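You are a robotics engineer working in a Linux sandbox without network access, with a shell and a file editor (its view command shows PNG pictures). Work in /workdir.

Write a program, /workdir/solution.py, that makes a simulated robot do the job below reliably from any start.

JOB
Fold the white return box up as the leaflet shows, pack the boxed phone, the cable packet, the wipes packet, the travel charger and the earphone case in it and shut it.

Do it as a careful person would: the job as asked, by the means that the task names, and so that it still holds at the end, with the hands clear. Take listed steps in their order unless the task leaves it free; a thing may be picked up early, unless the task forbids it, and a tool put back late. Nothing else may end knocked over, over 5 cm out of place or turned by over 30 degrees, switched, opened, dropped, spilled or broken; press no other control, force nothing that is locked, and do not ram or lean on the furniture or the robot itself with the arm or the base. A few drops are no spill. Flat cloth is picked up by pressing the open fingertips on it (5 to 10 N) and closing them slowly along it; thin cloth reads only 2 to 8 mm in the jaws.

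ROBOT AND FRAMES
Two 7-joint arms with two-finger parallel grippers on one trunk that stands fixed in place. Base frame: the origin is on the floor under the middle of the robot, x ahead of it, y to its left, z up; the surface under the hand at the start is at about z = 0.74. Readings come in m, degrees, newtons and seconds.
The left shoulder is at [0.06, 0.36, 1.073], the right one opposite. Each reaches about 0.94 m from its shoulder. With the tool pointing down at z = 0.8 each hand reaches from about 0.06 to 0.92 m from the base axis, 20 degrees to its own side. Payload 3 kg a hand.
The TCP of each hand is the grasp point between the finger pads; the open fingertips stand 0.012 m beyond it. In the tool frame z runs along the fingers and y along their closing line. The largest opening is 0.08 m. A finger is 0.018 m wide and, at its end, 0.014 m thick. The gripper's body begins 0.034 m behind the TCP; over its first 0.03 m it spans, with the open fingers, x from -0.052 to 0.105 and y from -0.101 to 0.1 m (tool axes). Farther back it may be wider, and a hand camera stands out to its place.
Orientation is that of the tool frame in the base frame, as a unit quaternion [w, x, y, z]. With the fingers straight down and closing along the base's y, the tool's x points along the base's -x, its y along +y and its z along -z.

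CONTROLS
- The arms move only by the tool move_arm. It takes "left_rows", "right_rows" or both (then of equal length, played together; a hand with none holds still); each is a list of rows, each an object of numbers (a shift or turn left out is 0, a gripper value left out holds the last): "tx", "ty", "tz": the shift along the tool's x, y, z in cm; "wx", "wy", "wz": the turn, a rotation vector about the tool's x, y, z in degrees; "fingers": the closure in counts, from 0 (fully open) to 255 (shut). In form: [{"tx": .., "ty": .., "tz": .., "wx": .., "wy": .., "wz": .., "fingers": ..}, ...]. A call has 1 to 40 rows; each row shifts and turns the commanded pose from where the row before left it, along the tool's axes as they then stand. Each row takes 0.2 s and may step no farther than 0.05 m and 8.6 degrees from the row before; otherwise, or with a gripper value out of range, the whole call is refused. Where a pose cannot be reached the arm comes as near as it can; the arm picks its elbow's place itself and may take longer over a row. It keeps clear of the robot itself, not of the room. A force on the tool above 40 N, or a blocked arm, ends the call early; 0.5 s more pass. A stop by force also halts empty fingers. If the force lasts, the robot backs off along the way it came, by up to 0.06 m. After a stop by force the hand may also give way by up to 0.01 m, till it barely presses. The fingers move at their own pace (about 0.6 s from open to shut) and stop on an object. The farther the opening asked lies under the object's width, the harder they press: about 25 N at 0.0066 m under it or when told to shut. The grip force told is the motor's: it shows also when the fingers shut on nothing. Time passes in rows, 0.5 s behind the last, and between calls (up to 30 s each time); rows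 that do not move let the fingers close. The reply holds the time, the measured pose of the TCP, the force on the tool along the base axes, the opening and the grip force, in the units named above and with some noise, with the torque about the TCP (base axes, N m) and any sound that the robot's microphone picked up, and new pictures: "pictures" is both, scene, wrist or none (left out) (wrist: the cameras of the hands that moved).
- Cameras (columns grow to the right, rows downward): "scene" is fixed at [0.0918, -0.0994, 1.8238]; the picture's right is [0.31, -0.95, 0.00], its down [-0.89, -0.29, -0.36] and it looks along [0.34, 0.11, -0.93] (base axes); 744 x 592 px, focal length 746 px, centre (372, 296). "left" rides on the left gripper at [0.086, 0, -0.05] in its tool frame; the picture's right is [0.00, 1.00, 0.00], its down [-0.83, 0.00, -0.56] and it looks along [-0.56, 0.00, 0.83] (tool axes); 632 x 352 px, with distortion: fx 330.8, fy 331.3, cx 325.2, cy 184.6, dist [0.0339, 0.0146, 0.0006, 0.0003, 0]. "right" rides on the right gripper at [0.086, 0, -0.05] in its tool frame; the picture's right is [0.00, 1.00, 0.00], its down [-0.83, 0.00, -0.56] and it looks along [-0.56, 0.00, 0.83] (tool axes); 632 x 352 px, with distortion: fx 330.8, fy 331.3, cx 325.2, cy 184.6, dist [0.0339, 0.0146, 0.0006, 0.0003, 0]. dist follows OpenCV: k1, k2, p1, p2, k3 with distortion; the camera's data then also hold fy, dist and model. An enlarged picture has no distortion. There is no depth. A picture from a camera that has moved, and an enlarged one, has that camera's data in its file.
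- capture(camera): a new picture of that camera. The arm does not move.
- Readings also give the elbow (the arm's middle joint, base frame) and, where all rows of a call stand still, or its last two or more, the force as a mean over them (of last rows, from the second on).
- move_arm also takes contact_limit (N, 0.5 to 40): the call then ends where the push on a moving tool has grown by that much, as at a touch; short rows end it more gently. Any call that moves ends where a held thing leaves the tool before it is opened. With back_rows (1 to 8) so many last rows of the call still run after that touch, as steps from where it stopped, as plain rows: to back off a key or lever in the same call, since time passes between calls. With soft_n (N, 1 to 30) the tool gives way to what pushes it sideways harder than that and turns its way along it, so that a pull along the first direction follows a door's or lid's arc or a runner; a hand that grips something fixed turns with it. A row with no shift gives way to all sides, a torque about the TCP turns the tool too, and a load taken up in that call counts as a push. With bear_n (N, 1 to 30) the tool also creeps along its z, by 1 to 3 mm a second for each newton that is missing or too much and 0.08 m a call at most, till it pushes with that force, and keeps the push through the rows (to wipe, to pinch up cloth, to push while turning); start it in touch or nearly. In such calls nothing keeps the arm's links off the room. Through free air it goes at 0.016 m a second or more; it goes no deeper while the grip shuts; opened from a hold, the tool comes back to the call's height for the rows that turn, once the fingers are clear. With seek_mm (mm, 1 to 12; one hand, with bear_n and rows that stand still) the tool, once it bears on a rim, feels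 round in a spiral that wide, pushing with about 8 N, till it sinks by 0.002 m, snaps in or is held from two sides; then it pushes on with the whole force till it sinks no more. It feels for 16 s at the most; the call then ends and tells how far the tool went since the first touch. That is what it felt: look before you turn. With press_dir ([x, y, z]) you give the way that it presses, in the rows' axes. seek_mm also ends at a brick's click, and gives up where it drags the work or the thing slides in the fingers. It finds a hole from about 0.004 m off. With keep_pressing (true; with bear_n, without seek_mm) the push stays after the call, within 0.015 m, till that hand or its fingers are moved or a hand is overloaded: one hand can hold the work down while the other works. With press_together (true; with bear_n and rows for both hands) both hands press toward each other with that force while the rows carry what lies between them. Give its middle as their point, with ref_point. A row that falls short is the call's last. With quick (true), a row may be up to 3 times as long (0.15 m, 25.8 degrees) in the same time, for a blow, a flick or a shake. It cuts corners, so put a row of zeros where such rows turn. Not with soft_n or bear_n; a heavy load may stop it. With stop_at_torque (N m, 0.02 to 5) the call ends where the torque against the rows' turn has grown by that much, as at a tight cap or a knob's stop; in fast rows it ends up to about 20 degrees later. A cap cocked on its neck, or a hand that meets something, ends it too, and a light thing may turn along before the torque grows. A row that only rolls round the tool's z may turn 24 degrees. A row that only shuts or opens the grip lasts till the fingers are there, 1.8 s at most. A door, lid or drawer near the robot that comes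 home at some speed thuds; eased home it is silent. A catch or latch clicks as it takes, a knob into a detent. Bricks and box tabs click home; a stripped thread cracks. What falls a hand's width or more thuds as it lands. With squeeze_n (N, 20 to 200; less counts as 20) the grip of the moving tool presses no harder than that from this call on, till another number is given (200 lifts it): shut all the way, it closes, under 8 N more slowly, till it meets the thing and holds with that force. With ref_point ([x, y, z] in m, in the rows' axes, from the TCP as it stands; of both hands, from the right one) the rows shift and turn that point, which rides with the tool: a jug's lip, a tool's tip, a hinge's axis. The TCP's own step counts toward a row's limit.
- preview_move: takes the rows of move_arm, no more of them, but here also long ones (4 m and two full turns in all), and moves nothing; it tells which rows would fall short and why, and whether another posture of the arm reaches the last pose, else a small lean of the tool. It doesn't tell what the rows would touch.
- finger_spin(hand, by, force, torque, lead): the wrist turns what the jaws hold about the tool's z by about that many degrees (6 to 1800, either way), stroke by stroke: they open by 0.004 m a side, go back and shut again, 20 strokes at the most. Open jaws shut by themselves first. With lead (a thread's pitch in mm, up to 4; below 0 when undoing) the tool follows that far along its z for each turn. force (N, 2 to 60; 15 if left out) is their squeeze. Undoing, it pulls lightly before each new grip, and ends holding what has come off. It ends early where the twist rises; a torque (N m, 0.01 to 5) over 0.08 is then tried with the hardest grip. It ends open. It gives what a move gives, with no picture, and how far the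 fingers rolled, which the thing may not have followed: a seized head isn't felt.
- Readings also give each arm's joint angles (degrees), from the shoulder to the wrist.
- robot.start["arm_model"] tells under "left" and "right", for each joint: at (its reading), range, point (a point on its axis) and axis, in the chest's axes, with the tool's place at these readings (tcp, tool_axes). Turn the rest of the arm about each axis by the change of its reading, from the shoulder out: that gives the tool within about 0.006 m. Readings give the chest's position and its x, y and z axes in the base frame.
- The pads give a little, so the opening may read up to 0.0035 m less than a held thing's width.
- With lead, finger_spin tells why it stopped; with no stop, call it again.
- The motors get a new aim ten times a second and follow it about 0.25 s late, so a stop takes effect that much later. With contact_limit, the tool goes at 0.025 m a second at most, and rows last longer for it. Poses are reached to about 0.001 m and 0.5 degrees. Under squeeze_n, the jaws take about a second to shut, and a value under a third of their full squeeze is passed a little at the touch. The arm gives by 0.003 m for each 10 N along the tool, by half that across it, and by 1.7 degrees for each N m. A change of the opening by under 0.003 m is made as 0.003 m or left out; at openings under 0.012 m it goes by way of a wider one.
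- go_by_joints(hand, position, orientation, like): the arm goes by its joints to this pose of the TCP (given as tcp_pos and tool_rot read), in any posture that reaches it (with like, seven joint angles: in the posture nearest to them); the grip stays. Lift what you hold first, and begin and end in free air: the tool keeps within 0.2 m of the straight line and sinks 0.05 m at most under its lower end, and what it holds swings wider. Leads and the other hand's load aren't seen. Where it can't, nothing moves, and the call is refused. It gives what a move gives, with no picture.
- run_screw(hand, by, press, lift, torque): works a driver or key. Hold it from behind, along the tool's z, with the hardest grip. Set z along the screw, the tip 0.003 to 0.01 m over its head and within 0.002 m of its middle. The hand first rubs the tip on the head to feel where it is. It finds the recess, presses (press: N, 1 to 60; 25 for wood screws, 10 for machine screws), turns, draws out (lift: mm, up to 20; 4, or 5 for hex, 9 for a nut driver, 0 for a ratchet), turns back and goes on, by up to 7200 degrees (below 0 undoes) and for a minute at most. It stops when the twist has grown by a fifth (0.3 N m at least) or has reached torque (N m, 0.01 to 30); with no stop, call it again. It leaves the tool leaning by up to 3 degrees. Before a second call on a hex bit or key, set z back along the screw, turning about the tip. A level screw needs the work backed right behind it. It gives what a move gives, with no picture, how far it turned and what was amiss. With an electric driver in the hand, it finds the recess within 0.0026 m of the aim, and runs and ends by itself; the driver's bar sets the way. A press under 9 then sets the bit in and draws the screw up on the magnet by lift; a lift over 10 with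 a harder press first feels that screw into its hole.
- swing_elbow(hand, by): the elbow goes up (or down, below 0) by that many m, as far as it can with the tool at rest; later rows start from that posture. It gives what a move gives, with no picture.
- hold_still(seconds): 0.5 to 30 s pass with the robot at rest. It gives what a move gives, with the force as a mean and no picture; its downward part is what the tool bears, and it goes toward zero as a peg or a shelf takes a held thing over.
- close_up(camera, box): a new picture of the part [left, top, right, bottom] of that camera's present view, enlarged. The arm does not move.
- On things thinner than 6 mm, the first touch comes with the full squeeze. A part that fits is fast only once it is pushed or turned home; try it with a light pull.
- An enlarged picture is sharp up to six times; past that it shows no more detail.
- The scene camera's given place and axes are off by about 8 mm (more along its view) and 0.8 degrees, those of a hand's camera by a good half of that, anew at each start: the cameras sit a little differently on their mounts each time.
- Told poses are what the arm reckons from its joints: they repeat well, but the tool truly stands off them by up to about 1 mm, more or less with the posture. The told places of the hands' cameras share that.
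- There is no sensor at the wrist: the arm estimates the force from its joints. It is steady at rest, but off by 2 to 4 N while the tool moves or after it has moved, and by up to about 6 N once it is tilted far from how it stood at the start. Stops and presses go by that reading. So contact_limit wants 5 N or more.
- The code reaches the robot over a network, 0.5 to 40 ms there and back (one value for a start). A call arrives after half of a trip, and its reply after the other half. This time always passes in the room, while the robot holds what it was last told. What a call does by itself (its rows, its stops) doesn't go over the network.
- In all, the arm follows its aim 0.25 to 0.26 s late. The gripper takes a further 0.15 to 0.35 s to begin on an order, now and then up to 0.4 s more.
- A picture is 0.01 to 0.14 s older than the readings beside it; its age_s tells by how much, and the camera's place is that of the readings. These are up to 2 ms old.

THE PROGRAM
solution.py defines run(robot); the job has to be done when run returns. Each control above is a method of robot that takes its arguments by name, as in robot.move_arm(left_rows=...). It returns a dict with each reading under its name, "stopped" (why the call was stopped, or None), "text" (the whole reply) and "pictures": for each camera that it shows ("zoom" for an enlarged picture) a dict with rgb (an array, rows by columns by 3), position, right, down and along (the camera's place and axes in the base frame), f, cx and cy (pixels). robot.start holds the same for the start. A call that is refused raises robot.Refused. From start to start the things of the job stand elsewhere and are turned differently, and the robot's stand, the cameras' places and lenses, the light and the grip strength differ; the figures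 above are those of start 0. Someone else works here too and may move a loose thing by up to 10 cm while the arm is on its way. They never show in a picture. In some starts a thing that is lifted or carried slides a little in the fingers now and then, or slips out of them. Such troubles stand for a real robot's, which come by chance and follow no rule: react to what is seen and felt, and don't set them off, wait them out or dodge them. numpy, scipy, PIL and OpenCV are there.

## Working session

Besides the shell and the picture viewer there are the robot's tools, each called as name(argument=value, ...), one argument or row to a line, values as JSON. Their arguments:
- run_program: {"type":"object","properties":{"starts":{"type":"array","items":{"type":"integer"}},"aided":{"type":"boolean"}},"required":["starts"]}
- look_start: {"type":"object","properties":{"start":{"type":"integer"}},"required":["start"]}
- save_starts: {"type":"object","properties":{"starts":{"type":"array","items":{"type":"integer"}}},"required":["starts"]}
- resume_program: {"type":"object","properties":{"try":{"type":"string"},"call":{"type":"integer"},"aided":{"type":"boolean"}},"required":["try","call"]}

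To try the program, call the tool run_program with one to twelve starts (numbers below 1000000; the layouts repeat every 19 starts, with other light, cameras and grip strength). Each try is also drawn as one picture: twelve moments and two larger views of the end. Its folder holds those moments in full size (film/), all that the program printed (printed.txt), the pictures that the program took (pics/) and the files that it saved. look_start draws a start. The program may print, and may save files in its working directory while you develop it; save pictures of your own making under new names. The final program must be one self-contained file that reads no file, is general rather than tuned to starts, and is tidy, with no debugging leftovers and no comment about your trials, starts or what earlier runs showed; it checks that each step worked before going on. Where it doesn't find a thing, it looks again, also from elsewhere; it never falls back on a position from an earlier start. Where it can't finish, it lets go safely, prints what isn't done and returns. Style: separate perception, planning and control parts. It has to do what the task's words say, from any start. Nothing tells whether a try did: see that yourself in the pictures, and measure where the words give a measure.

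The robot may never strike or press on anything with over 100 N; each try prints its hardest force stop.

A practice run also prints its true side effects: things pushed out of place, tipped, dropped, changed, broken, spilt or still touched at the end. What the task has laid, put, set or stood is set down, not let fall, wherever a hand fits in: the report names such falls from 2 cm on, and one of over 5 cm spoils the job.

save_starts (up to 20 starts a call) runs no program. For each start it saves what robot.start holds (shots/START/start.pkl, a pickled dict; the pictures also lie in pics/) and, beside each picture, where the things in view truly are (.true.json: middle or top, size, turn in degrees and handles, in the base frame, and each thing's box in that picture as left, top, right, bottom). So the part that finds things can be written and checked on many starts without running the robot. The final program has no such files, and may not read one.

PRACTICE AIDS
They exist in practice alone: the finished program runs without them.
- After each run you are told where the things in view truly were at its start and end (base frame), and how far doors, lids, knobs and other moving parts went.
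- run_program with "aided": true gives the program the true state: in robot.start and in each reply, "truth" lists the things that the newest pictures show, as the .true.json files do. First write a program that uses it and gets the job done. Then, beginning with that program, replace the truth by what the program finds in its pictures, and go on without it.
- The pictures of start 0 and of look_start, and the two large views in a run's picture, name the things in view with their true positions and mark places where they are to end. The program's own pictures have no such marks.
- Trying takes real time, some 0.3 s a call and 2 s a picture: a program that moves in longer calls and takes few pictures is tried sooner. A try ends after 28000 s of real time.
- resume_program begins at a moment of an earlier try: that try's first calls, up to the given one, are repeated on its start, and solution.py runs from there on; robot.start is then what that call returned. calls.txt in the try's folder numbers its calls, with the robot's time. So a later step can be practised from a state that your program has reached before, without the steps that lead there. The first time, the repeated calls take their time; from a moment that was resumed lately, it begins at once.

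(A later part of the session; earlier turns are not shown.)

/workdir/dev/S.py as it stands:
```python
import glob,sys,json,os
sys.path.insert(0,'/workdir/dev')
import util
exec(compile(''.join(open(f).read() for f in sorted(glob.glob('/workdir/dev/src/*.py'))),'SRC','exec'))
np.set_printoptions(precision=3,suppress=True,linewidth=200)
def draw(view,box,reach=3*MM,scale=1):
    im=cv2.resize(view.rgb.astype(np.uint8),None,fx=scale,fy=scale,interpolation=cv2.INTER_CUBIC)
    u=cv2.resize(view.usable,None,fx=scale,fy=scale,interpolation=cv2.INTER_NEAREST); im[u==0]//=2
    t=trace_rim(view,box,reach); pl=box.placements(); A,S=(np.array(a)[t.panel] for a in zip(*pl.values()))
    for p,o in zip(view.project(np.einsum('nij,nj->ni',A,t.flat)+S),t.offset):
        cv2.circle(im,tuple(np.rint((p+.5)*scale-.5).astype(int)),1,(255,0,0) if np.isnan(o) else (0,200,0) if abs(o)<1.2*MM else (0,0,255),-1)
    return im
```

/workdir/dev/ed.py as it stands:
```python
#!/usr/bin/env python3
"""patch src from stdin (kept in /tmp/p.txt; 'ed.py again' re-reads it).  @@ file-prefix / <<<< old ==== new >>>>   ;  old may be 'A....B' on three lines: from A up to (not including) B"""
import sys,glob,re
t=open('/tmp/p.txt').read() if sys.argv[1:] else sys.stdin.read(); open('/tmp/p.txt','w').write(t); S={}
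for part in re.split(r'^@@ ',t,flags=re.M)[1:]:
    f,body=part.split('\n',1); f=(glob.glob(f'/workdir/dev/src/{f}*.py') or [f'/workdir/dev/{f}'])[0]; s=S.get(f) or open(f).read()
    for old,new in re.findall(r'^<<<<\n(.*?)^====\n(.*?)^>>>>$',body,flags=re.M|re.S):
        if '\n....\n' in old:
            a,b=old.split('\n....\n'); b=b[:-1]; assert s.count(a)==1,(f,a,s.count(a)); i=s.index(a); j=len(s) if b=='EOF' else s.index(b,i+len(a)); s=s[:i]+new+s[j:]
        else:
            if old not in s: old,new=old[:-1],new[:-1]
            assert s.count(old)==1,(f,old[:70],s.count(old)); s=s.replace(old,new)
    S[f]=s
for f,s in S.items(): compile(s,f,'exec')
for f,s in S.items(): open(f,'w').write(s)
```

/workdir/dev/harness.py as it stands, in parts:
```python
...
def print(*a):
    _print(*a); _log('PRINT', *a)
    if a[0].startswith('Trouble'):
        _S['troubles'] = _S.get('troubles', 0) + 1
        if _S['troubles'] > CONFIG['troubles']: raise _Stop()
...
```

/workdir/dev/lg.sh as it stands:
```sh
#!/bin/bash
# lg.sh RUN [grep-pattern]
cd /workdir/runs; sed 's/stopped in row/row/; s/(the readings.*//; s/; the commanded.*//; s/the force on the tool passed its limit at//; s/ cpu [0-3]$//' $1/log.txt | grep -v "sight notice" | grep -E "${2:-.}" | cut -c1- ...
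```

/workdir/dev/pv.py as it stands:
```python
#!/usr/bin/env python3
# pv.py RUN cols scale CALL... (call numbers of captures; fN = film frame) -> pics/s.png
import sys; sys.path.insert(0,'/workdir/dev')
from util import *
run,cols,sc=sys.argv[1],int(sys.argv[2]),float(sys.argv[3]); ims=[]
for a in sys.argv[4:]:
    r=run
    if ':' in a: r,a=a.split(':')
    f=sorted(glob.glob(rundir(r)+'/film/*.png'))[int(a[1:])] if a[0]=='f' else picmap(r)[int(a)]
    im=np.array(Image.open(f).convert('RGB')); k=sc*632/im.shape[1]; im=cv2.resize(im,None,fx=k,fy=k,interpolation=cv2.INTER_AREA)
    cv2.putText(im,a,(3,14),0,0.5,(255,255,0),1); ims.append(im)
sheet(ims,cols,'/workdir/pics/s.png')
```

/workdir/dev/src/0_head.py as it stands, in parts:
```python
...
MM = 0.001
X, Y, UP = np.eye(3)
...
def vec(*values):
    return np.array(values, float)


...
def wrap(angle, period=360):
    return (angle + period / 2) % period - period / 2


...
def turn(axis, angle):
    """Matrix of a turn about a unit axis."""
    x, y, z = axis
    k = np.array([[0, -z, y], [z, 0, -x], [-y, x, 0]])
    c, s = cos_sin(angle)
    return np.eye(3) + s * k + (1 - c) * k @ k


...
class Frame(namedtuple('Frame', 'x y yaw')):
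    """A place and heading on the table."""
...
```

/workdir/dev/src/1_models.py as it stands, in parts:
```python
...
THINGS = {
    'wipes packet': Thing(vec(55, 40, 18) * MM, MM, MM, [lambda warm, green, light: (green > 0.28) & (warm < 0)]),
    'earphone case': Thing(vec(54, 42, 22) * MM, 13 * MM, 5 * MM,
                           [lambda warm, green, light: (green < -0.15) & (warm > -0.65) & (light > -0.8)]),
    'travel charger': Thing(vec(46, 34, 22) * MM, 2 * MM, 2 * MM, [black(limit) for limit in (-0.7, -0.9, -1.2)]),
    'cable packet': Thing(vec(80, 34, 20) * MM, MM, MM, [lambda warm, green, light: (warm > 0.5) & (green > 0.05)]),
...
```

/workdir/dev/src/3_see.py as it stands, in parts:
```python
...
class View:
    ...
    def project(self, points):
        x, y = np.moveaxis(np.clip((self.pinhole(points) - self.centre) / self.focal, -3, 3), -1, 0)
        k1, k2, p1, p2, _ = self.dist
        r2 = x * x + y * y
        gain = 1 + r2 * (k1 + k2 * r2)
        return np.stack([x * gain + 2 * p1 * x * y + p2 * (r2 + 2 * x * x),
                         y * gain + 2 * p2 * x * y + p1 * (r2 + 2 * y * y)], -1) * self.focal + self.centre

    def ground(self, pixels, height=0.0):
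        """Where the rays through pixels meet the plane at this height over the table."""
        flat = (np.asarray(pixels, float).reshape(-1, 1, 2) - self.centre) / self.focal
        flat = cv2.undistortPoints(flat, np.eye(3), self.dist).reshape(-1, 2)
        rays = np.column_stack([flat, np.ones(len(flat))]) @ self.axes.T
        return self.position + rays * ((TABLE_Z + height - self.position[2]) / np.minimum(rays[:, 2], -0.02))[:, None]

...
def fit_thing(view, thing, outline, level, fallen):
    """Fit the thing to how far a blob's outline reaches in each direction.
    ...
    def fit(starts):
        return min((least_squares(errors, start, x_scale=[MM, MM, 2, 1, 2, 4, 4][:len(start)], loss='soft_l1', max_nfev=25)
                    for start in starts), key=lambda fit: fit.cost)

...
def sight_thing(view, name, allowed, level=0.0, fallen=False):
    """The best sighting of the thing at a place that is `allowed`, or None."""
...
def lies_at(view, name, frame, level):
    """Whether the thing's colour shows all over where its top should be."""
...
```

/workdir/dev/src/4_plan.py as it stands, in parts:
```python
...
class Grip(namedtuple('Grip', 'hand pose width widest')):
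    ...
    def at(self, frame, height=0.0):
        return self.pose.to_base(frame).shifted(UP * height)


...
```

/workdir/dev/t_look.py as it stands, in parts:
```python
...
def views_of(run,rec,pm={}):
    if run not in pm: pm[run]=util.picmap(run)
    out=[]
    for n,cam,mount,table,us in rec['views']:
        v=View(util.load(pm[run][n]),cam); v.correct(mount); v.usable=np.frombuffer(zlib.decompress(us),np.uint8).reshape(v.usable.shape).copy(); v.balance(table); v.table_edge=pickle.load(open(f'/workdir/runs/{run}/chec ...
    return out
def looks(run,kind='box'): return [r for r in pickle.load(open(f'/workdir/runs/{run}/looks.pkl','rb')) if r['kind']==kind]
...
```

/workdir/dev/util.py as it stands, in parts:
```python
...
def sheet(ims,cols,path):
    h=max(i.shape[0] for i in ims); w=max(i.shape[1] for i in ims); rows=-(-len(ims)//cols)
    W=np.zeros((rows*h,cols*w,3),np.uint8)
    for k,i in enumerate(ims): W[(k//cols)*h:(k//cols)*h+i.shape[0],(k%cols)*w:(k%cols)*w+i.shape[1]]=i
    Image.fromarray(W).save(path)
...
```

```bash
cd /workdir/dev; cat t_look.py | head -40; ./lg.sh 060_start3 '' 200 | tail -45; python3 pv.py 060_start3 2 1.2 578 595
```

```text
#!/usr/bin/env python3
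"""t_look.py RUN... : replay the box looks of old runs with the present code"""
import pickle,zlib,time,sys
from S import *
PN={('side',1):'right side',('side',-1):'left side','front':'front wall','top':'wall top','inner':'inner wall','back':'back wall','lid':'lid','flap':'lid flap',('wing',1):'right lid wing',('wing',-1):'left lid wing'}
for k,a in((1,'right'),(-1,'left')):
    for e,b in((1,'back'),(-1,'front')): PN['ear',k,e]=a+' '+b+' ear'
short=lambda n:n if isinstance(n,str) else n[0]+''.join('+' if k>0 else '-' for k in n[1:])
def views_of(run,rec,pm={}):
    if run not in pm: pm[run]=util.picmap(run)
    out=[]
    for n,cam,mount,table,us in rec['views']:
        v=View(util.load(pm[run][n]),cam); v.correct(mount); v.usable=np.frombuffer(zlib.decompress(us),np.uint8).reshape(v.usable.shape).copy(); v.balance(table); v.table_edge=pickle.load(open(f'/workdir/runs/{run}/checks.pkl','rb'))[-1]['room'][0]; out.append(v)
    return out
def looks(run,kind='box'): return [r for r in pickle.load(open(f'/workdir/runs/{run}/looks.pkl','rb')) if r['kind']==kind]
def tf(rec,n):
    t=rec['truth'].get('white return box '+PN[n]); return t.get('now') if t else None
def err(rec,b):
    t=rec['truth']['white return box']; c=b.placements()['floor']; c=c[0]@vec(0,0,.0015)+c[1]
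    return np.append(((c-t['centre'])@b.frame.axes)[:2]*1000,wrap(b.frame.yaw-t['yaw']))
def guess_old(rec):
    folds=dict(rec['box'][1]); spans={}
    for n in PN:
        t=tf(rec,n)
        if n in rec['ranges']:
            e=folds.get(n,0); old={'side':0,'wing':0,'ear':-15}.get(n[0],0) if n not in('back','lid') else e
            spans[n]=(min(old,e)-10,max(old,e)+12)
        elif t is not None and n in folds and not folds.get('tip') and rec['n']-rec['truth']['white return box '+PN[n]]['n']<1: folds[n]=t+np.random.uniform(-2,2)
        elif n[0]=='ear' and folds.get(n,0)>60: folds[n]=90
    t=rec['truth']['white return box']; fr=Frame(*rec['box'][0])
    if not folds.get('tip'): fr=Frame(*(np.array(t['centre'][:2])+np.random.normal(0,.0007,2)+float(os.environ.get('OFF',0))*MM*np.random.choice([-1,1],2)),t['yaw']+np.random.normal(0,.3))
    return Box(fr,folds),spans
if __name__=='__main__':
  for run in sys.argv[1:]:
    E=[]; np.random.seed(0)
    for rec in looks(run):
        b0,spans=guess_old(rec) if not isinstance(rec['ranges'],dict) else (Box(Frame(*rec['box'][0]),rec['box'][1]),rec['ranges'])
        t0=time.time(); b=locate_box(views_of(run,rec),b0,spans)
        if not b: print(run,rec['n'],'NOT FOUND',[short(n) for n in spans]); continue
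        e=err(rec,b); E.append(e); bad=[(short(n),round(b.fold(n)),tf(rec,n)) for n in spans if tf(rec,n) is not None and abs(b.fold(n)-tf(rec,n))>4]
473 t677 sight put wipes packet err[-0.1 -2.3] 0.1 whole 1.00 lv 0 mf 0.2 true in box [-67.6 410.5 9.0] 49.9
479 t685 sight move_thing wipes packet err[1.5 -0.5] 0.3 whole 1.00 lv 0 mf 0.2 true in box [-67.6 410.5 9.0] 49.9
483 t690 put wipes packet right [0.66 -0.39 51.35] -> [0.60 0.06 271.13] lean 0
488 t700 sight find_fallen wipes packet err[-0.0 -1.4] 0.4 whole 1.00 lv 3 mf 0.1 true in box [-0.5 10.1 12.0] -70.1
488 t700 PRINT Trouble packing the wipes packet: dropped on purpose.
497 t712 sight move_thing wipes packet err[-0.1 1.9] 0.1 whole 1.00 lv 3 mf 0.1 true in box [-0.5 10.1 12.0] -70.1
501 t718 put wipes packet left [0.58 0.01 111.09] -> [0.60 0.06 271.13] lean 0
504 t722 look move_thing moved 2 err[0.6 0.2] 0.1 
509 t730 sight put wipes packet err[0.6 2.0] 0.2 whole 1.00 lv 3 mf 0.2 true in box [-19.4 -37.9 12.0] 89.9
509 t730 == pack the earphone case
515 t738 sight move_thing earphone case err[1.3 -0.9] 0.1 whole 1.00 lv 0 mf 0.2 true in box [108.8 483.7 11.0] 80.9
519 t744 put earphone case right [0.49 -0.47 82.08] -> [0.65 0.04 271.12] lean 0
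524 t752 sight find_fallen earphone case err[-5.6 0.4] 1.9 whole 1.00 lv 14 mf 0.6 true in box [-72.3 -30.8 24.0] 87.9
524 t752 PRINT Trouble packing the earphone case: dropped on purpose.
526 t754 PRINT Trouble packing the earphone case: there is no way to move the earphone case.
528 t757 PRINT Trouble packing the earphone case: there is no way to move the earphone case.
530 t760 PRINT Trouble packing the earphone case: there is no way to move the earphone case.
532 t763 PRINT Trouble packing the earphone case: there is no way to move the earphone case.
534 t766 PRINT Trouble packing the earphone case: there is no way to move the earphone case.
536 t768 PRINT Trouble packing the earphone case: there is no way to move the earphone case.
538 t771 PRINT Trouble packing the earphone case: there is no way to move the earphone case.
540 t774 PRINT The earphone case stays where it has fallen, in the box.
540 t774 == pack the travel charger
547 t783 sight move_thing travel charger err[-0.6 -2.3] 0.4 whole 1.00 lv 0 mf 0.6 true in box [139.5 363.1 11.0] 55.9
551 t788 put travel charger right [0.45 -0.35 57.41] -> [0.51 -0.00 271.12] lean 0
556 t798 sight find_fallen travel charger err[-1.5 -0.1] 0.4 whole 1.00 lv 3 mf 0.7 true in box [59.8 19.6 14.0] 89.9
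556 t798 PRINT Trouble packing the travel charger: dropped on purpose.
566 t810 sight move_thing travel charger err[-2.3 -3.6] 4.5 whole 1.00 lv 7 mf 0.6 true in box [59.8 19.6 14.0] 89.9
570 t815 put travel charger right [0.52 -0.00 95.54] -> [0.51 -0.00 271.12] lean 0
573 t821 look move_thing moved 1 err[0.1 -0.2] 0.0 ear++ 90/86
578 t828 sight put travel charger err[-151.3 3.3] 2.3 whole 0.50 lv 3 mf 2.3 true in box [74.3 20.9 14.0] 87.0
578 t828 == pack the cable packet
586 t839 sight move_thing cable packet err[-0.5 1.4] 0.5 whole 1.00 lv 0 mf 0.2 true in box [-6.4 -291.7 10.0] -45.0
590 t844 put cable packet left [0.58 0.31 136.52] -> [0.53 0.04 181.03] lean 0
595 t851 sight find_fallen cable packet err[-0.0 1.8] 0.7 whole 1.00 lv 11 mf 0.3 true in box [32.7 102.6 22.0] 16.0
595 t851 PRINT Trouble packing the cable packet: dropped on purpose.
598 t853 PRINT Trouble packing the cable packet: there is no way to move the cable packet.
600 t856 PRINT Trouble packing the cable packet: there is no way to move the cable packet.
602 t858 PRINT Trouble packing the cable packet: there is no way to move the cable packet.
604 t860 PRINT Trouble packing the cable packet: there is no way to move the cable packet.
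606 t862 PRINT Trouble packing the cable packet: there is no way to move the cable packet.
608 t865 PRINT Trouble packing the cable packet: there is no way to move the cable packet.
610 t867 PRINT Trouble packing the cable packet: there is no way to move the cable packet.
612 t870 PRINT Stopped: no success in packing the cable packet. Not done: pack the cable packet; pack the boxed phone; shut the box.
616 t874 end cpu 26 side+ 89 side- 89 front 90 top 87 inner 93 back 21 lid 8 flap 58 wing+ 88 wing- 86 ear++ 86 ear+- 90 ear-+ 90 ear-- 90
```

View /workdir/pics/s.png

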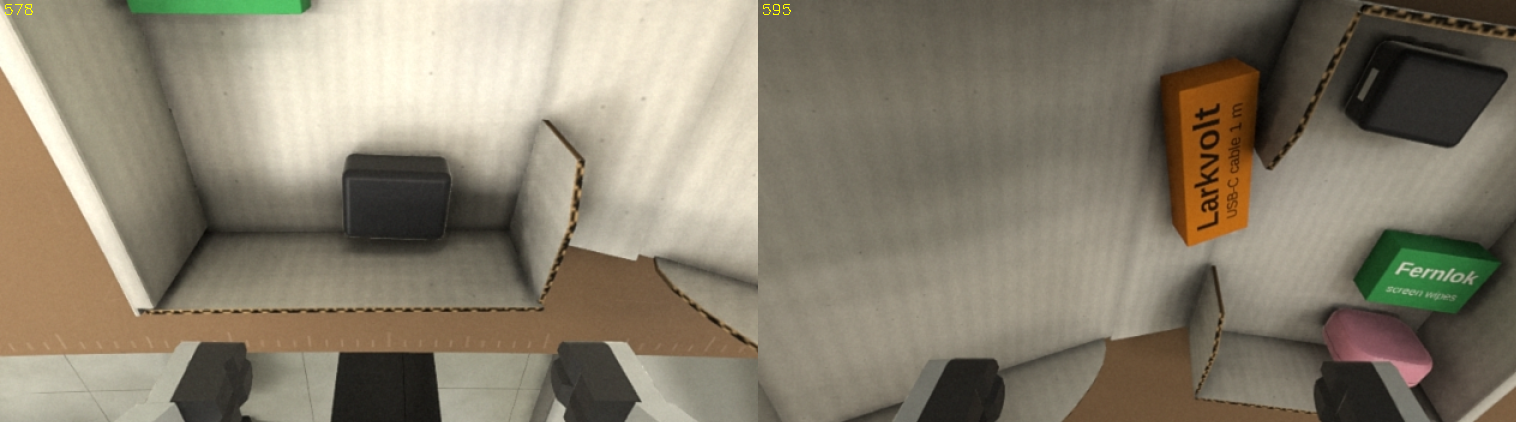

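```bash
cd /workdir/dev; cat > /tmp/t.py <<'END'
import sys; sys.path.insert(0,'/workdir/dev'); sys.argv=sys.argv[:1]
from t_look import *
run='060_start3'; ims=[]
for r in looks(run,'thing'):
    if r['n'] in (556,566,578):
        v=views_of(run,r)[0]; t=r['truth'][r['name']]; th=THINGS[r['name']]
        print(r['n'],lies_at(v,r['name'],Frame(*t['centre'][:2],t['yaw']),.003), v.at(v.tint,v.project(np.array(t['centre'])+UP*.011)))
        im=v.rgb.astype(np.uint8).copy()
        for test,col in zip(th.tests,((255,0,0),(0,255,0),(0,120,255))):
            mask=test(*np.moveaxis(v.tint,-1,0))*v.usable
            mask = cv2.morphologyEx(mask, cv2.MORPH_CLOSE, np.ones((3, 3), np.uint8)); mask = cv2.morphologyEx(mask, cv2.MORPH_OPEN, np.ones((3, 3), np.uint8))
            cs=cv2.findContours(mask, cv2.RETR_EXTERNAL, cv2.CHAIN_APPROX_NONE)[0]
            cv2.drawContours(im,cs,-1,col,1)
            for c in cs:
                h=cv2.convexHull(c); g=v.ground(h,.025)
                if cv2.contourArea(c)>60 and np.linalg.norm(g.mean(0)[:2]-t['centre'][:2])<.05:
                    for f in (False,True):
                        s=fit_thing(v,th,h[:,0].astype(float),.003,f); print('  ',f,'solid %.2f'%(cv2.contourArea(c)/cv2.contourArea(h)),((s.frame.origin-t['centre'])[:2]*1000).round(1),round(wrap(s.frame.yaw-t['yaw'],180),1),'lv %.0f mf %.2f w %.2f'%(s.level*1000,s.misfit*1000,s.whole))
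        ims.append(im)
util.sheet(ims,3,'/workdir/pics/s.png')
END
python3 /tmp/t.py
```

```text
556 True [-0.508 -0.031 -0.369]
   False solid 0.99 [-1.5 -0.1] 0.4 lv 3 mf 0.66 w 1.00
   True solid 0.99 [-1.5 -0.1] 0.4 lv 3 mf 0.66 w 1.00
   False solid 0.99 [-1.6 -0.1] 0.4 lv 3 mf 0.73 w 1.00
   True solid 0.99 [-1.6 -0.1] 0.4 lv 3 mf 0.73 w 1.00
   False solid 0.26 [-1.5 -0.6] 0.4 lv 3 mf 0.77 w 1.00
   True solid 0.26 [-1.5 -0.6] 0.4 lv 3 mf 0.77 w 1.00
566 True [-0.507 -0.02  -0.613]
   False solid 0.96 [-2.  -4.1] -1.6 lv 3 mf 2.28 w 1.00
   True solid 0.96 [-10.6  -5.5] 7.0 lv 20 mf 1.12 w 1.00
   False solid 0.96 [-0.9 -3.3] -0.4 lv 3 mf 0.99 w 1.00
   True solid 0.96 [-2.3 -3.6] 4.5 lv 7 mf 0.57 w 1.00
   False solid 0.97 [-0.4 -2.3] -0.0 lv 3 mf 0.71 w 1.00
   True solid 0.97 [-0.4 -2.3] -0.0 lv 3 mf 0.71 w 1.00
578 True [-0.52  -0.009 -0.741]
   False solid 0.42 [-34.9  30.1] 25.4 lv 3 mf 22.44 w 0.72
   True solid 0.42 [51.5 11.6] 36.9 lv 107 mf 2.08 w 0.72
   False solid 0.70 [-15.7 -14.4] -19.2 lv 3 mf 7.55 w 1.00
   True solid 0.70 [26.3 -6.7] -18.1 lv 66 mf 2.90 w 1.00
   False solid 0.63 [-11.8 -16.5] -19.6 lv 3 mf 6.68 w 1.00
   True solid 0.63 [ 21.5 -10.2] -48.5 lv 55 mf 1.50 w 1.00
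```

View /workdir/pics/s.png

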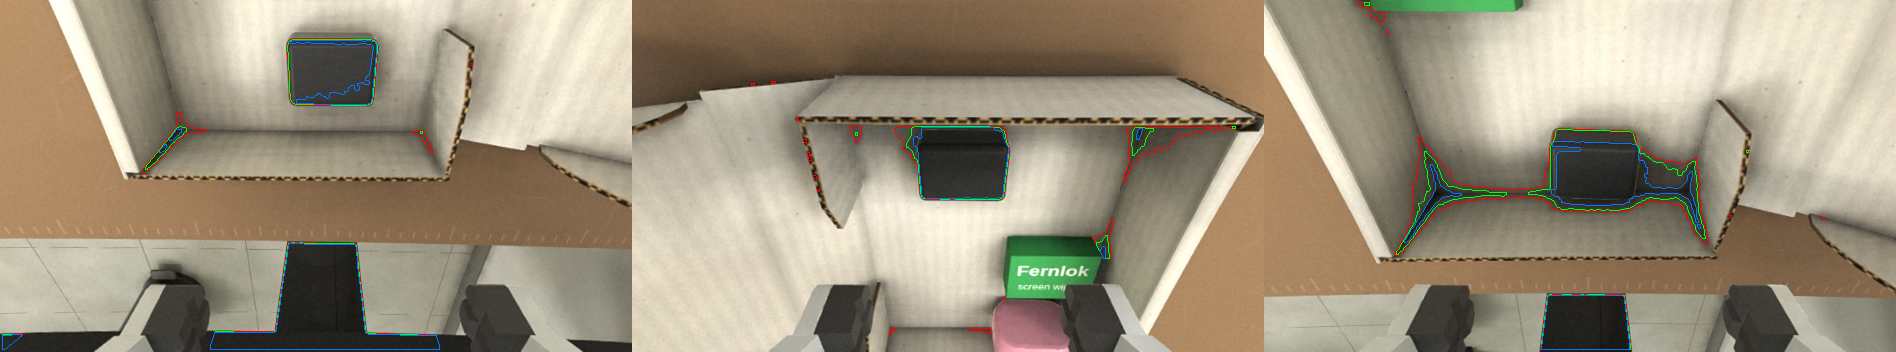

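```bash
cd /workdir/dev; cat > /tmp/t.py <<'END'
import sys; sys.path.insert(0,'/workdir/dev'); sys.argv=sys.argv[:1]
from t_look import *
ims=[]
for run in ('060_start3','054_start5','054_start6','054_start7','053_start2','053_start9','053_start16'):
  rs=[r for r in looks(run,'thing') if r['name']=='travel charger' and r['height']>0]
  for r in rs[-1:]:
        v=views_of(run,r)[0]; t=r['truth'][r['name']]
        c=v.project(np.array(t['centre'])).astype(int); x0,y0=np.clip(c-(100,70),0,(432,212))
        T=v.tint[y0:y0+140,x0:x0+200]
        a=v.rgb[y0:y0+140,x0:x0+200].astype(np.uint8)
        w=cv2.applyColorMap(np.clip((T[...,0]+.8)/.8*255,0,255).astype(np.uint8),cv2.COLORMAP_JET)[...,::-1]
        l=cv2.applyColorMap(np.clip((T[...,2]+1.8)/2.4*255,0,255).astype(np.uint8),cv2.COLORMAP_JET)[...,::-1]
        ims.append(np.vstack([a,w,l]))
util.sheet(ims,7,'/workdir/pics/s.png')
END
python3 /tmp/t.py
```

```text
(no output)
```

View /workdir/pics/s.png

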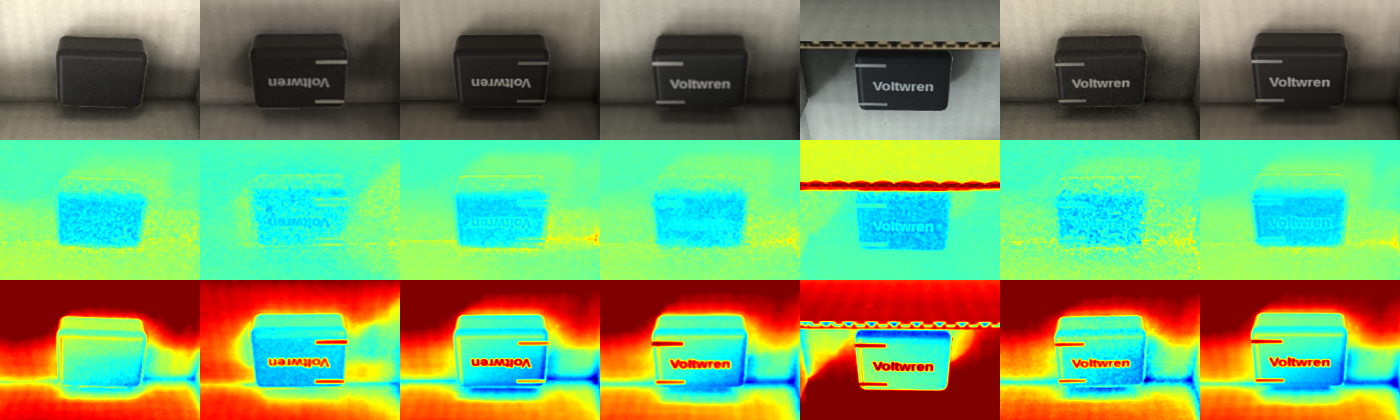

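```bash
cd /workdir/dev; python3 ed.py <<'END'
@@ 1
<<<<
def black(limit):
....
THINGS = {
====
def black(limit, warmest=1):
    """A test for black; the lower the limits, the less shadow passes it."""
    return lambda warm, green, light: ((light + 1.5 * warm < limit) & (light < 0) & (warm > -0.9) & (warm < warmest)
                                       & (np.abs(green) < 0.25))


>>>>
<<<<
[black(limit) for limit in (-0.7, -0.9, -1.2)]),
====
[black(-0.7), black(-0.9), black(-1.2), black(-0.7, -0.48)]),
>>>>
@@ 3
<<<<
perched.x[4] > 3:
====
3 < perched.x[4] < 40:
>>>>
END
cat > /tmp/t.py <<'END'
import sys; sys.path.insert(0,'/workdir/dev'); sys.argv=sys.argv[:1]
from t_look import *
for run in ('060_start3','054_start3','054_start5','054_start6','054_start7','053_start2','053_start9','053_start16','053_start17','053_start6'):
  o=[]
  for r in [r for r in looks(run,'thing') if r['name']=='travel charger' and r['truth'].get(r['name']) and r['n']-r['truth'][r['name']]['n']<1][-3:]:
        v=views_of(run,r)[0]; t=r['truth'][r['name']]
        for f in (False,True):
            s=sight_thing(v,r['name'],lambda p:np.linalg.norm(p-t['centre'])<.12 and p[0]>v.table_edge-.0,r['height'],f)
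            o.append('%d%s:'%(r['n'],'F'*f)+('None' if not s else '%.1f/%.0f m%.1f w%.1f l%.0f'%(np.linalg.norm((s.frame.origin-t['centre'])[:2])*1000,wrap(s.frame.yaw-t['yaw'],180),s.misfit*1000,s.whole,s.level*1000)))
  print(run,' | '.join(o))
END
python3 /tmp/t.py
```

```text
060_start3 556:1.5/0 m0.7 w1.0 l3 | 556F:1.5/0 m0.7 w1.0 l3 | 566:2.4/-0 m0.7 w1.0 l3 | 566F:4.2/5 m0.6 w1.0 l7 | 578:4.4/3 m1.8 w1.0 l3 | 578F:4.4/3 m1.8 w1.0 l3
054_start3 59:2.1/0 m0.5 w1.0 l0 | 59F:2.1/0 m0.5 w1.0 l0 | 516:2.5/1 m0.5 w1.0 l0 | 516F:2.5/1 m0.5 w1.0 l0 | 528:4.5/2 m2.1 w1.0 l3 | 528F:4.5/2 m2.1 w1.0 l3
054_start5 39:2.8/6 m0.8 w1.0 l0 | 39F:2.8/6 m0.8 w1.0 l0 | 446:1.1/-0 m0.7 w1.0 l0 | 446F:1.1/-0 m0.7 w1.0 l0 | 458:2.4/5 m2.4 w1.0 l3 | 458F:2.4/5 m2.4 w1.0 l3
054_start6 39:1.4/-1 m0.8 w1.0 l0 | 39F:1.4/-1 m0.8 w1.0 l0 | 494:1.8/-0 m0.7 w1.0 l0 | 494F:1.8/-0 m0.7 w1.0 l0 | 506:3.1/-0 m2.2 w1.0 l3 | 506F:78.4/1 m0.5 w0.5 l42
054_start7 41:1.7/-1 m0.4 w1.0 l0 | 41F:1.7/-1 m0.4 w1.0 l0 | 518:1.1/1 m0.6 w1.0 l0 | 518F:1.1/1 m0.6 w1.0 l0 | 530:3.9/-6 m2.0 w1.0 l3 | 530F:83.1/9 m0.5 w0.5 l43
053_start2 489:5.6/1 m1.7 w1.0 l3 | 489F:5.6/1 m1.7 w1.0 l3 | 495:2.1/-0 m0.4 w1.0 l0 | 495F:2.1/-0 m0.4 w1.0 l0 | 495:1.8/2 m0.6 w1.0 l0 | 495F:1.8/2 m0.6 w1.0 l0
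053_start9 519:3.7/-1 m1.9 w1.0 l3 | 519F:3.7/-1 m1.9 w1.0 l3 | 525:2.7/-0 m0.4 w1.0 l0 | 525F:2.7/-0 m0.4 w1.0 l0 | 525:3.6/3 m1.3 w0.6 l0 | 525F:4.3/-4 m0.5 w0.6 l5
053_start16 511:None | 511F:None | 517:2.9/-1 m0.7 w1.0 l0 | 517F:2.9/-1 m0.7 w1.0 l0 | 517:2.1/4 m0.7 w1.0 l0 | 517F:2.1/4 m0.7 w1.0 l0
053_start17 463:3.2/1 m2.1 w1.0 l3 | 463F:3.2/1 m2.1 w1.0 l3 | 469:3.0/0 m0.6 w1.0 l0 | 469F:3.0/0 m0.6 w1.0 l0 | 469:6.6/2 m0.8 w0.5 l0 | 469F:9.4/-2 m0.4 w0.5 l19
053_start6 444:4.2/-1 m2.2 w1.0 l3 | 444F:79.9/-0 m0.6 w0.5 l42 | 450:1.7/-4 m0.9 w1.0 l0 | 450F:1.7/-4 m0.9 w1.0 l0 | 450:2.7/1 m0.7 w1.0 l0 | 450F:2.7/1 m0.7 w1.0 l0
```

```bash
cd /workdir/dev; cat src/2_arm.py | sed -n 1,75p; python3 ed.py <<'END'
@@ 3
<<<<
Sighting = namedtuple('Sighting', 'frame level misfit whole')
====
Sighting = namedtuple('Sighting', 'frame level tilt misfit whole')
>>>>
<<<<
    best = fit([x, y, yaw, 0] for yaw in (0, 45, 90, 135))
....
def sight_thing(
====
    best, tilt = fit([x, y, yaw, 0] for yaw in (0, 45, 90, 135)), np.zeros(3)
    if fallen and cut.mean() < 0.15:
        perched = fit([*best.x[:3], 0, 10, a, b] for a in (-15, 15) for b in (-15, 15))
        if perched.cost < best.cost / 2 and 3 < perched.x[4] < 40:
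            best, level, tilt = perched, level + perched.x[4] * MM, turn(UP, perched.x[2]) @ vec(*perched.x[5:], 0)
    return Sighting(Frame(*best.x[:3]), level, tilt, np.abs(best.fun).sum() / max(1, (~cut).sum()) * MM, 1 - cut.mean())


>>>>
END
cat > /tmp/t.py <<'END'
import sys; sys.path.insert(0,'/workdir/dev'); sys.argv=sys.argv[:1]
from t_look import *
run='060_start3'
for r in looks(run,'thing'):
    if r['n'] in (488,497,524,556,566,595):
        v=views_of(run,r)[0]; t=r['truth'][r['name']]
        s=sight_thing(v,r['name'],lambda p:np.linalg.norm(p-t['centre'])<.12 and p[0]>v.table_edge-.0,r['height'],True)
        print(r['n'],r['name'],((s.frame.origin-t['centre'])[:2]*1000).round(1),'z %.1f/%.1f'%((s.level+THINGS[r['name']].size[2]/2)*1000,(t['centre'][2]-.74)*1000),s.tilt.round(0),'mf %.2f'%(s.misfit*1000),{k:v for k,v in t.items() if k not in('name','centre','box')})
END
python3 /tmp/t.py
```

```text
# ======================================================================================
# Models: the arm and the hand
# ======================================================================================

OPEN = 0.08
TIP = 12.4 * MM  # how far the fingertips stand beyond the TCP
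HALF_FINGER, FINGER_THICKNESS = 9 * MM, 13.5 * MM
CAMERA_ON_TOOL = vec(0.086, 0, -0.05), np.column_stack([Y, unit((-0.83, 0, -0.56)), unit((-0.56, 0, 0.83))])

# The right arm with all joints at zero, from its shoulder; the left arm is its mirror image.
SHOULDER = vec(0.06, -0.36, 1.073)
JOINT_POINTS = SHOULDER + np.array([(0, 0, 0), (0, 0, 0), (0, 0, 0.316), (0.0825, 0, 0.316), (0, 0, 0.7), (0, 0, 0.7),
                                    (-0.088, 0, 0.807)])
JOINT_AXES = np.array([UP, Y, UP, Y, UP, Y, UP])
# The third and fourth ranges are cut short of where the shoulder and the elbow lose a freedom.
JOINT_RANGES = np.array([(-164, 164), (-99, 99), (-84, 84), (27, 175), (-164, 164), (-33, 179), (-209, 119)])
TCP_AT_ZERO = SHOULDER + vec(-0.088, 0, 0.907)
CAPSULES = [(2, (0, 0, 90), (0, 0, 250), 60), (3, (82, -60, 316), (82, 60, 316), 60),  # link, ends, radius in mm
            (4, (0, 0, 390), (0, 0, 490), 60), (4, (0, 80, 500), (0, 80, 660), 35), (5, (0, -10, 700), (0, 70, 700), 52),
            (5, (0, 0, 700), (-88, 0, 700), 50), (5, (-88, 0, 655), (-88, 0, 775), 46),
            (6, (-88, -72, 835), (-88, 72, 835), 31), (6, (-88, -85, 856), (-88, 85, 856), 18),
            (6, (-120, 0, 843), (0, 0, 843), 20)]
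BALL_LINKS = np.repeat([capsule[0] for capsule in CAPSULES], 6)
BALL_RADII = np.repeat([capsule[3] for capsule in CAPSULES], 6) * MM
BALL_CENTRES = SHOULDER + np.concatenate([np.linspace(a, b, 6) for _, a, b, _ in CAPSULES]) * MM


class Pose(namedtuple('Pose', 'position axes opening', defaults=(None, None, None))):
    """A pose of the TCP with the jaws' opening; what is None stays as it was."""

    def shifted(self, by):
        return self._replace(position=self.position + by)

    def at_height(self, z):
        return self._replace(position=vec(*self.position[:2], z))

    def opened(self, opening):
        return self._replace(opening=opening)

    def to_base(self, frame):
        return Pose(None if self.position is None else frame.to_base(self.position),
                    None if self.axes is None else frame.axes @ self.axes, self.opening)

    def from_base(self, frame):
        return Pose(frame.from_base(self.position), frame.axes.T @ self.axes, self.opening)

    def tip_corners(self):
        half = self.opening / 2 + FINGER_THICKNESS
        return self.position + (rectangle(-HALF_FINGER, HALF_FINGER, -half, half) + UP * TIP) @ self.axes.T

    def gap(self, points):
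        """How near the hand and its fingers come to any of these points."""
        half = self.opening / 2 / MM
        blocks = np.array([(-21, 21, 0, 101, -62, -34), (-31, 31, 0, 101, -100, -62), (-52, -28, 0, 16, -84, -44),
                           (31, 107, 0, 13, -80, -46), (-9, 9, half, half + 16, -12, 12.4),
                           (-10, 10, half, half + 26, -34, -12)]) * MM
        local = (points - self.position) @ self.axes
        local[:, 1] = np.abs(local[:, 1])
        beyond = np.maximum(blocks[:, None, ::2] - local, local - blocks[:, None, 1::2])
        return np.where(beyond.max(-1) > 0, np.linalg.norm(beyond.clip(0), axis=-1), beyond.max(-1)).min()


STILL = Pose()


def tool(camera, lean=None, angle=0):
    """Tool axes with the fingers down, the camera toward `camera` and the hand leaning toward `lean`."""
    axes = np.column_stack([camera, np.cross(-UP, camera), -UP])
    return axes if lean is None else turn(np.cross(UP, lean), angle) @ axes


class Posture:
    """One arm at given joint angles."""
488 wipes packet [-0.  -1.4] z 12.0/12.0 [0. 0. 0.] mf 0.12 {'size': [0.055, 0.04, 0.018], 'yaw': -69.0, 'tilt': 0, 'foot_top_z': [0.743, 0.761], 'n': 488}
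497 wipes packet [-0.1  1.9] z 12.0/12.0 [0. 0. 0.] mf 0.11 {'size': [0.055, 0.04, 0.018], 'yaw': -69.0, 'tilt': 0, 'foot_top_z': [0.743, 0.761], 'n': 497}
524 earphone case [-5.6  0.4] z 25.4/24.0 [ -1. -59.   0.] mf 0.61 {'size': [0.054, 0.042, 0.022], 'yaw': 89.0, 'tilt': 90, 'foot_top_z': [0.743, 0.785], 'n': 524}
556 travel charger [-1.5 -0.1] z 14.0/14.0 [0. 0. 0.] mf 0.66 {'size': [0.046, 0.034, 0.022], 'yaw': 91.0, 'tilt': 180, 'foot_top_z': [0.743, 0.765], 'n': 556}
566 travel charger [-2.3 -3.6] z 18.2/14.0 [ 6. 23.  0.] mf 0.57 {'size': [0.046, 0.034, 0.022], 'yaw': 91.0, 'tilt': 180, 'foot_top_z': [0.743, 0.765], 'n': 566}
595 cable packet [-0.   1.8] z 21.2/22.0 [-21.  -0.   0.] mf 0.29 {'size': [0.08, 0.034, 0.02], 'yaw': -163.0, 'tilt': 21, 'foot_top_z': [0.743, 0.781], 'n': 595}
```

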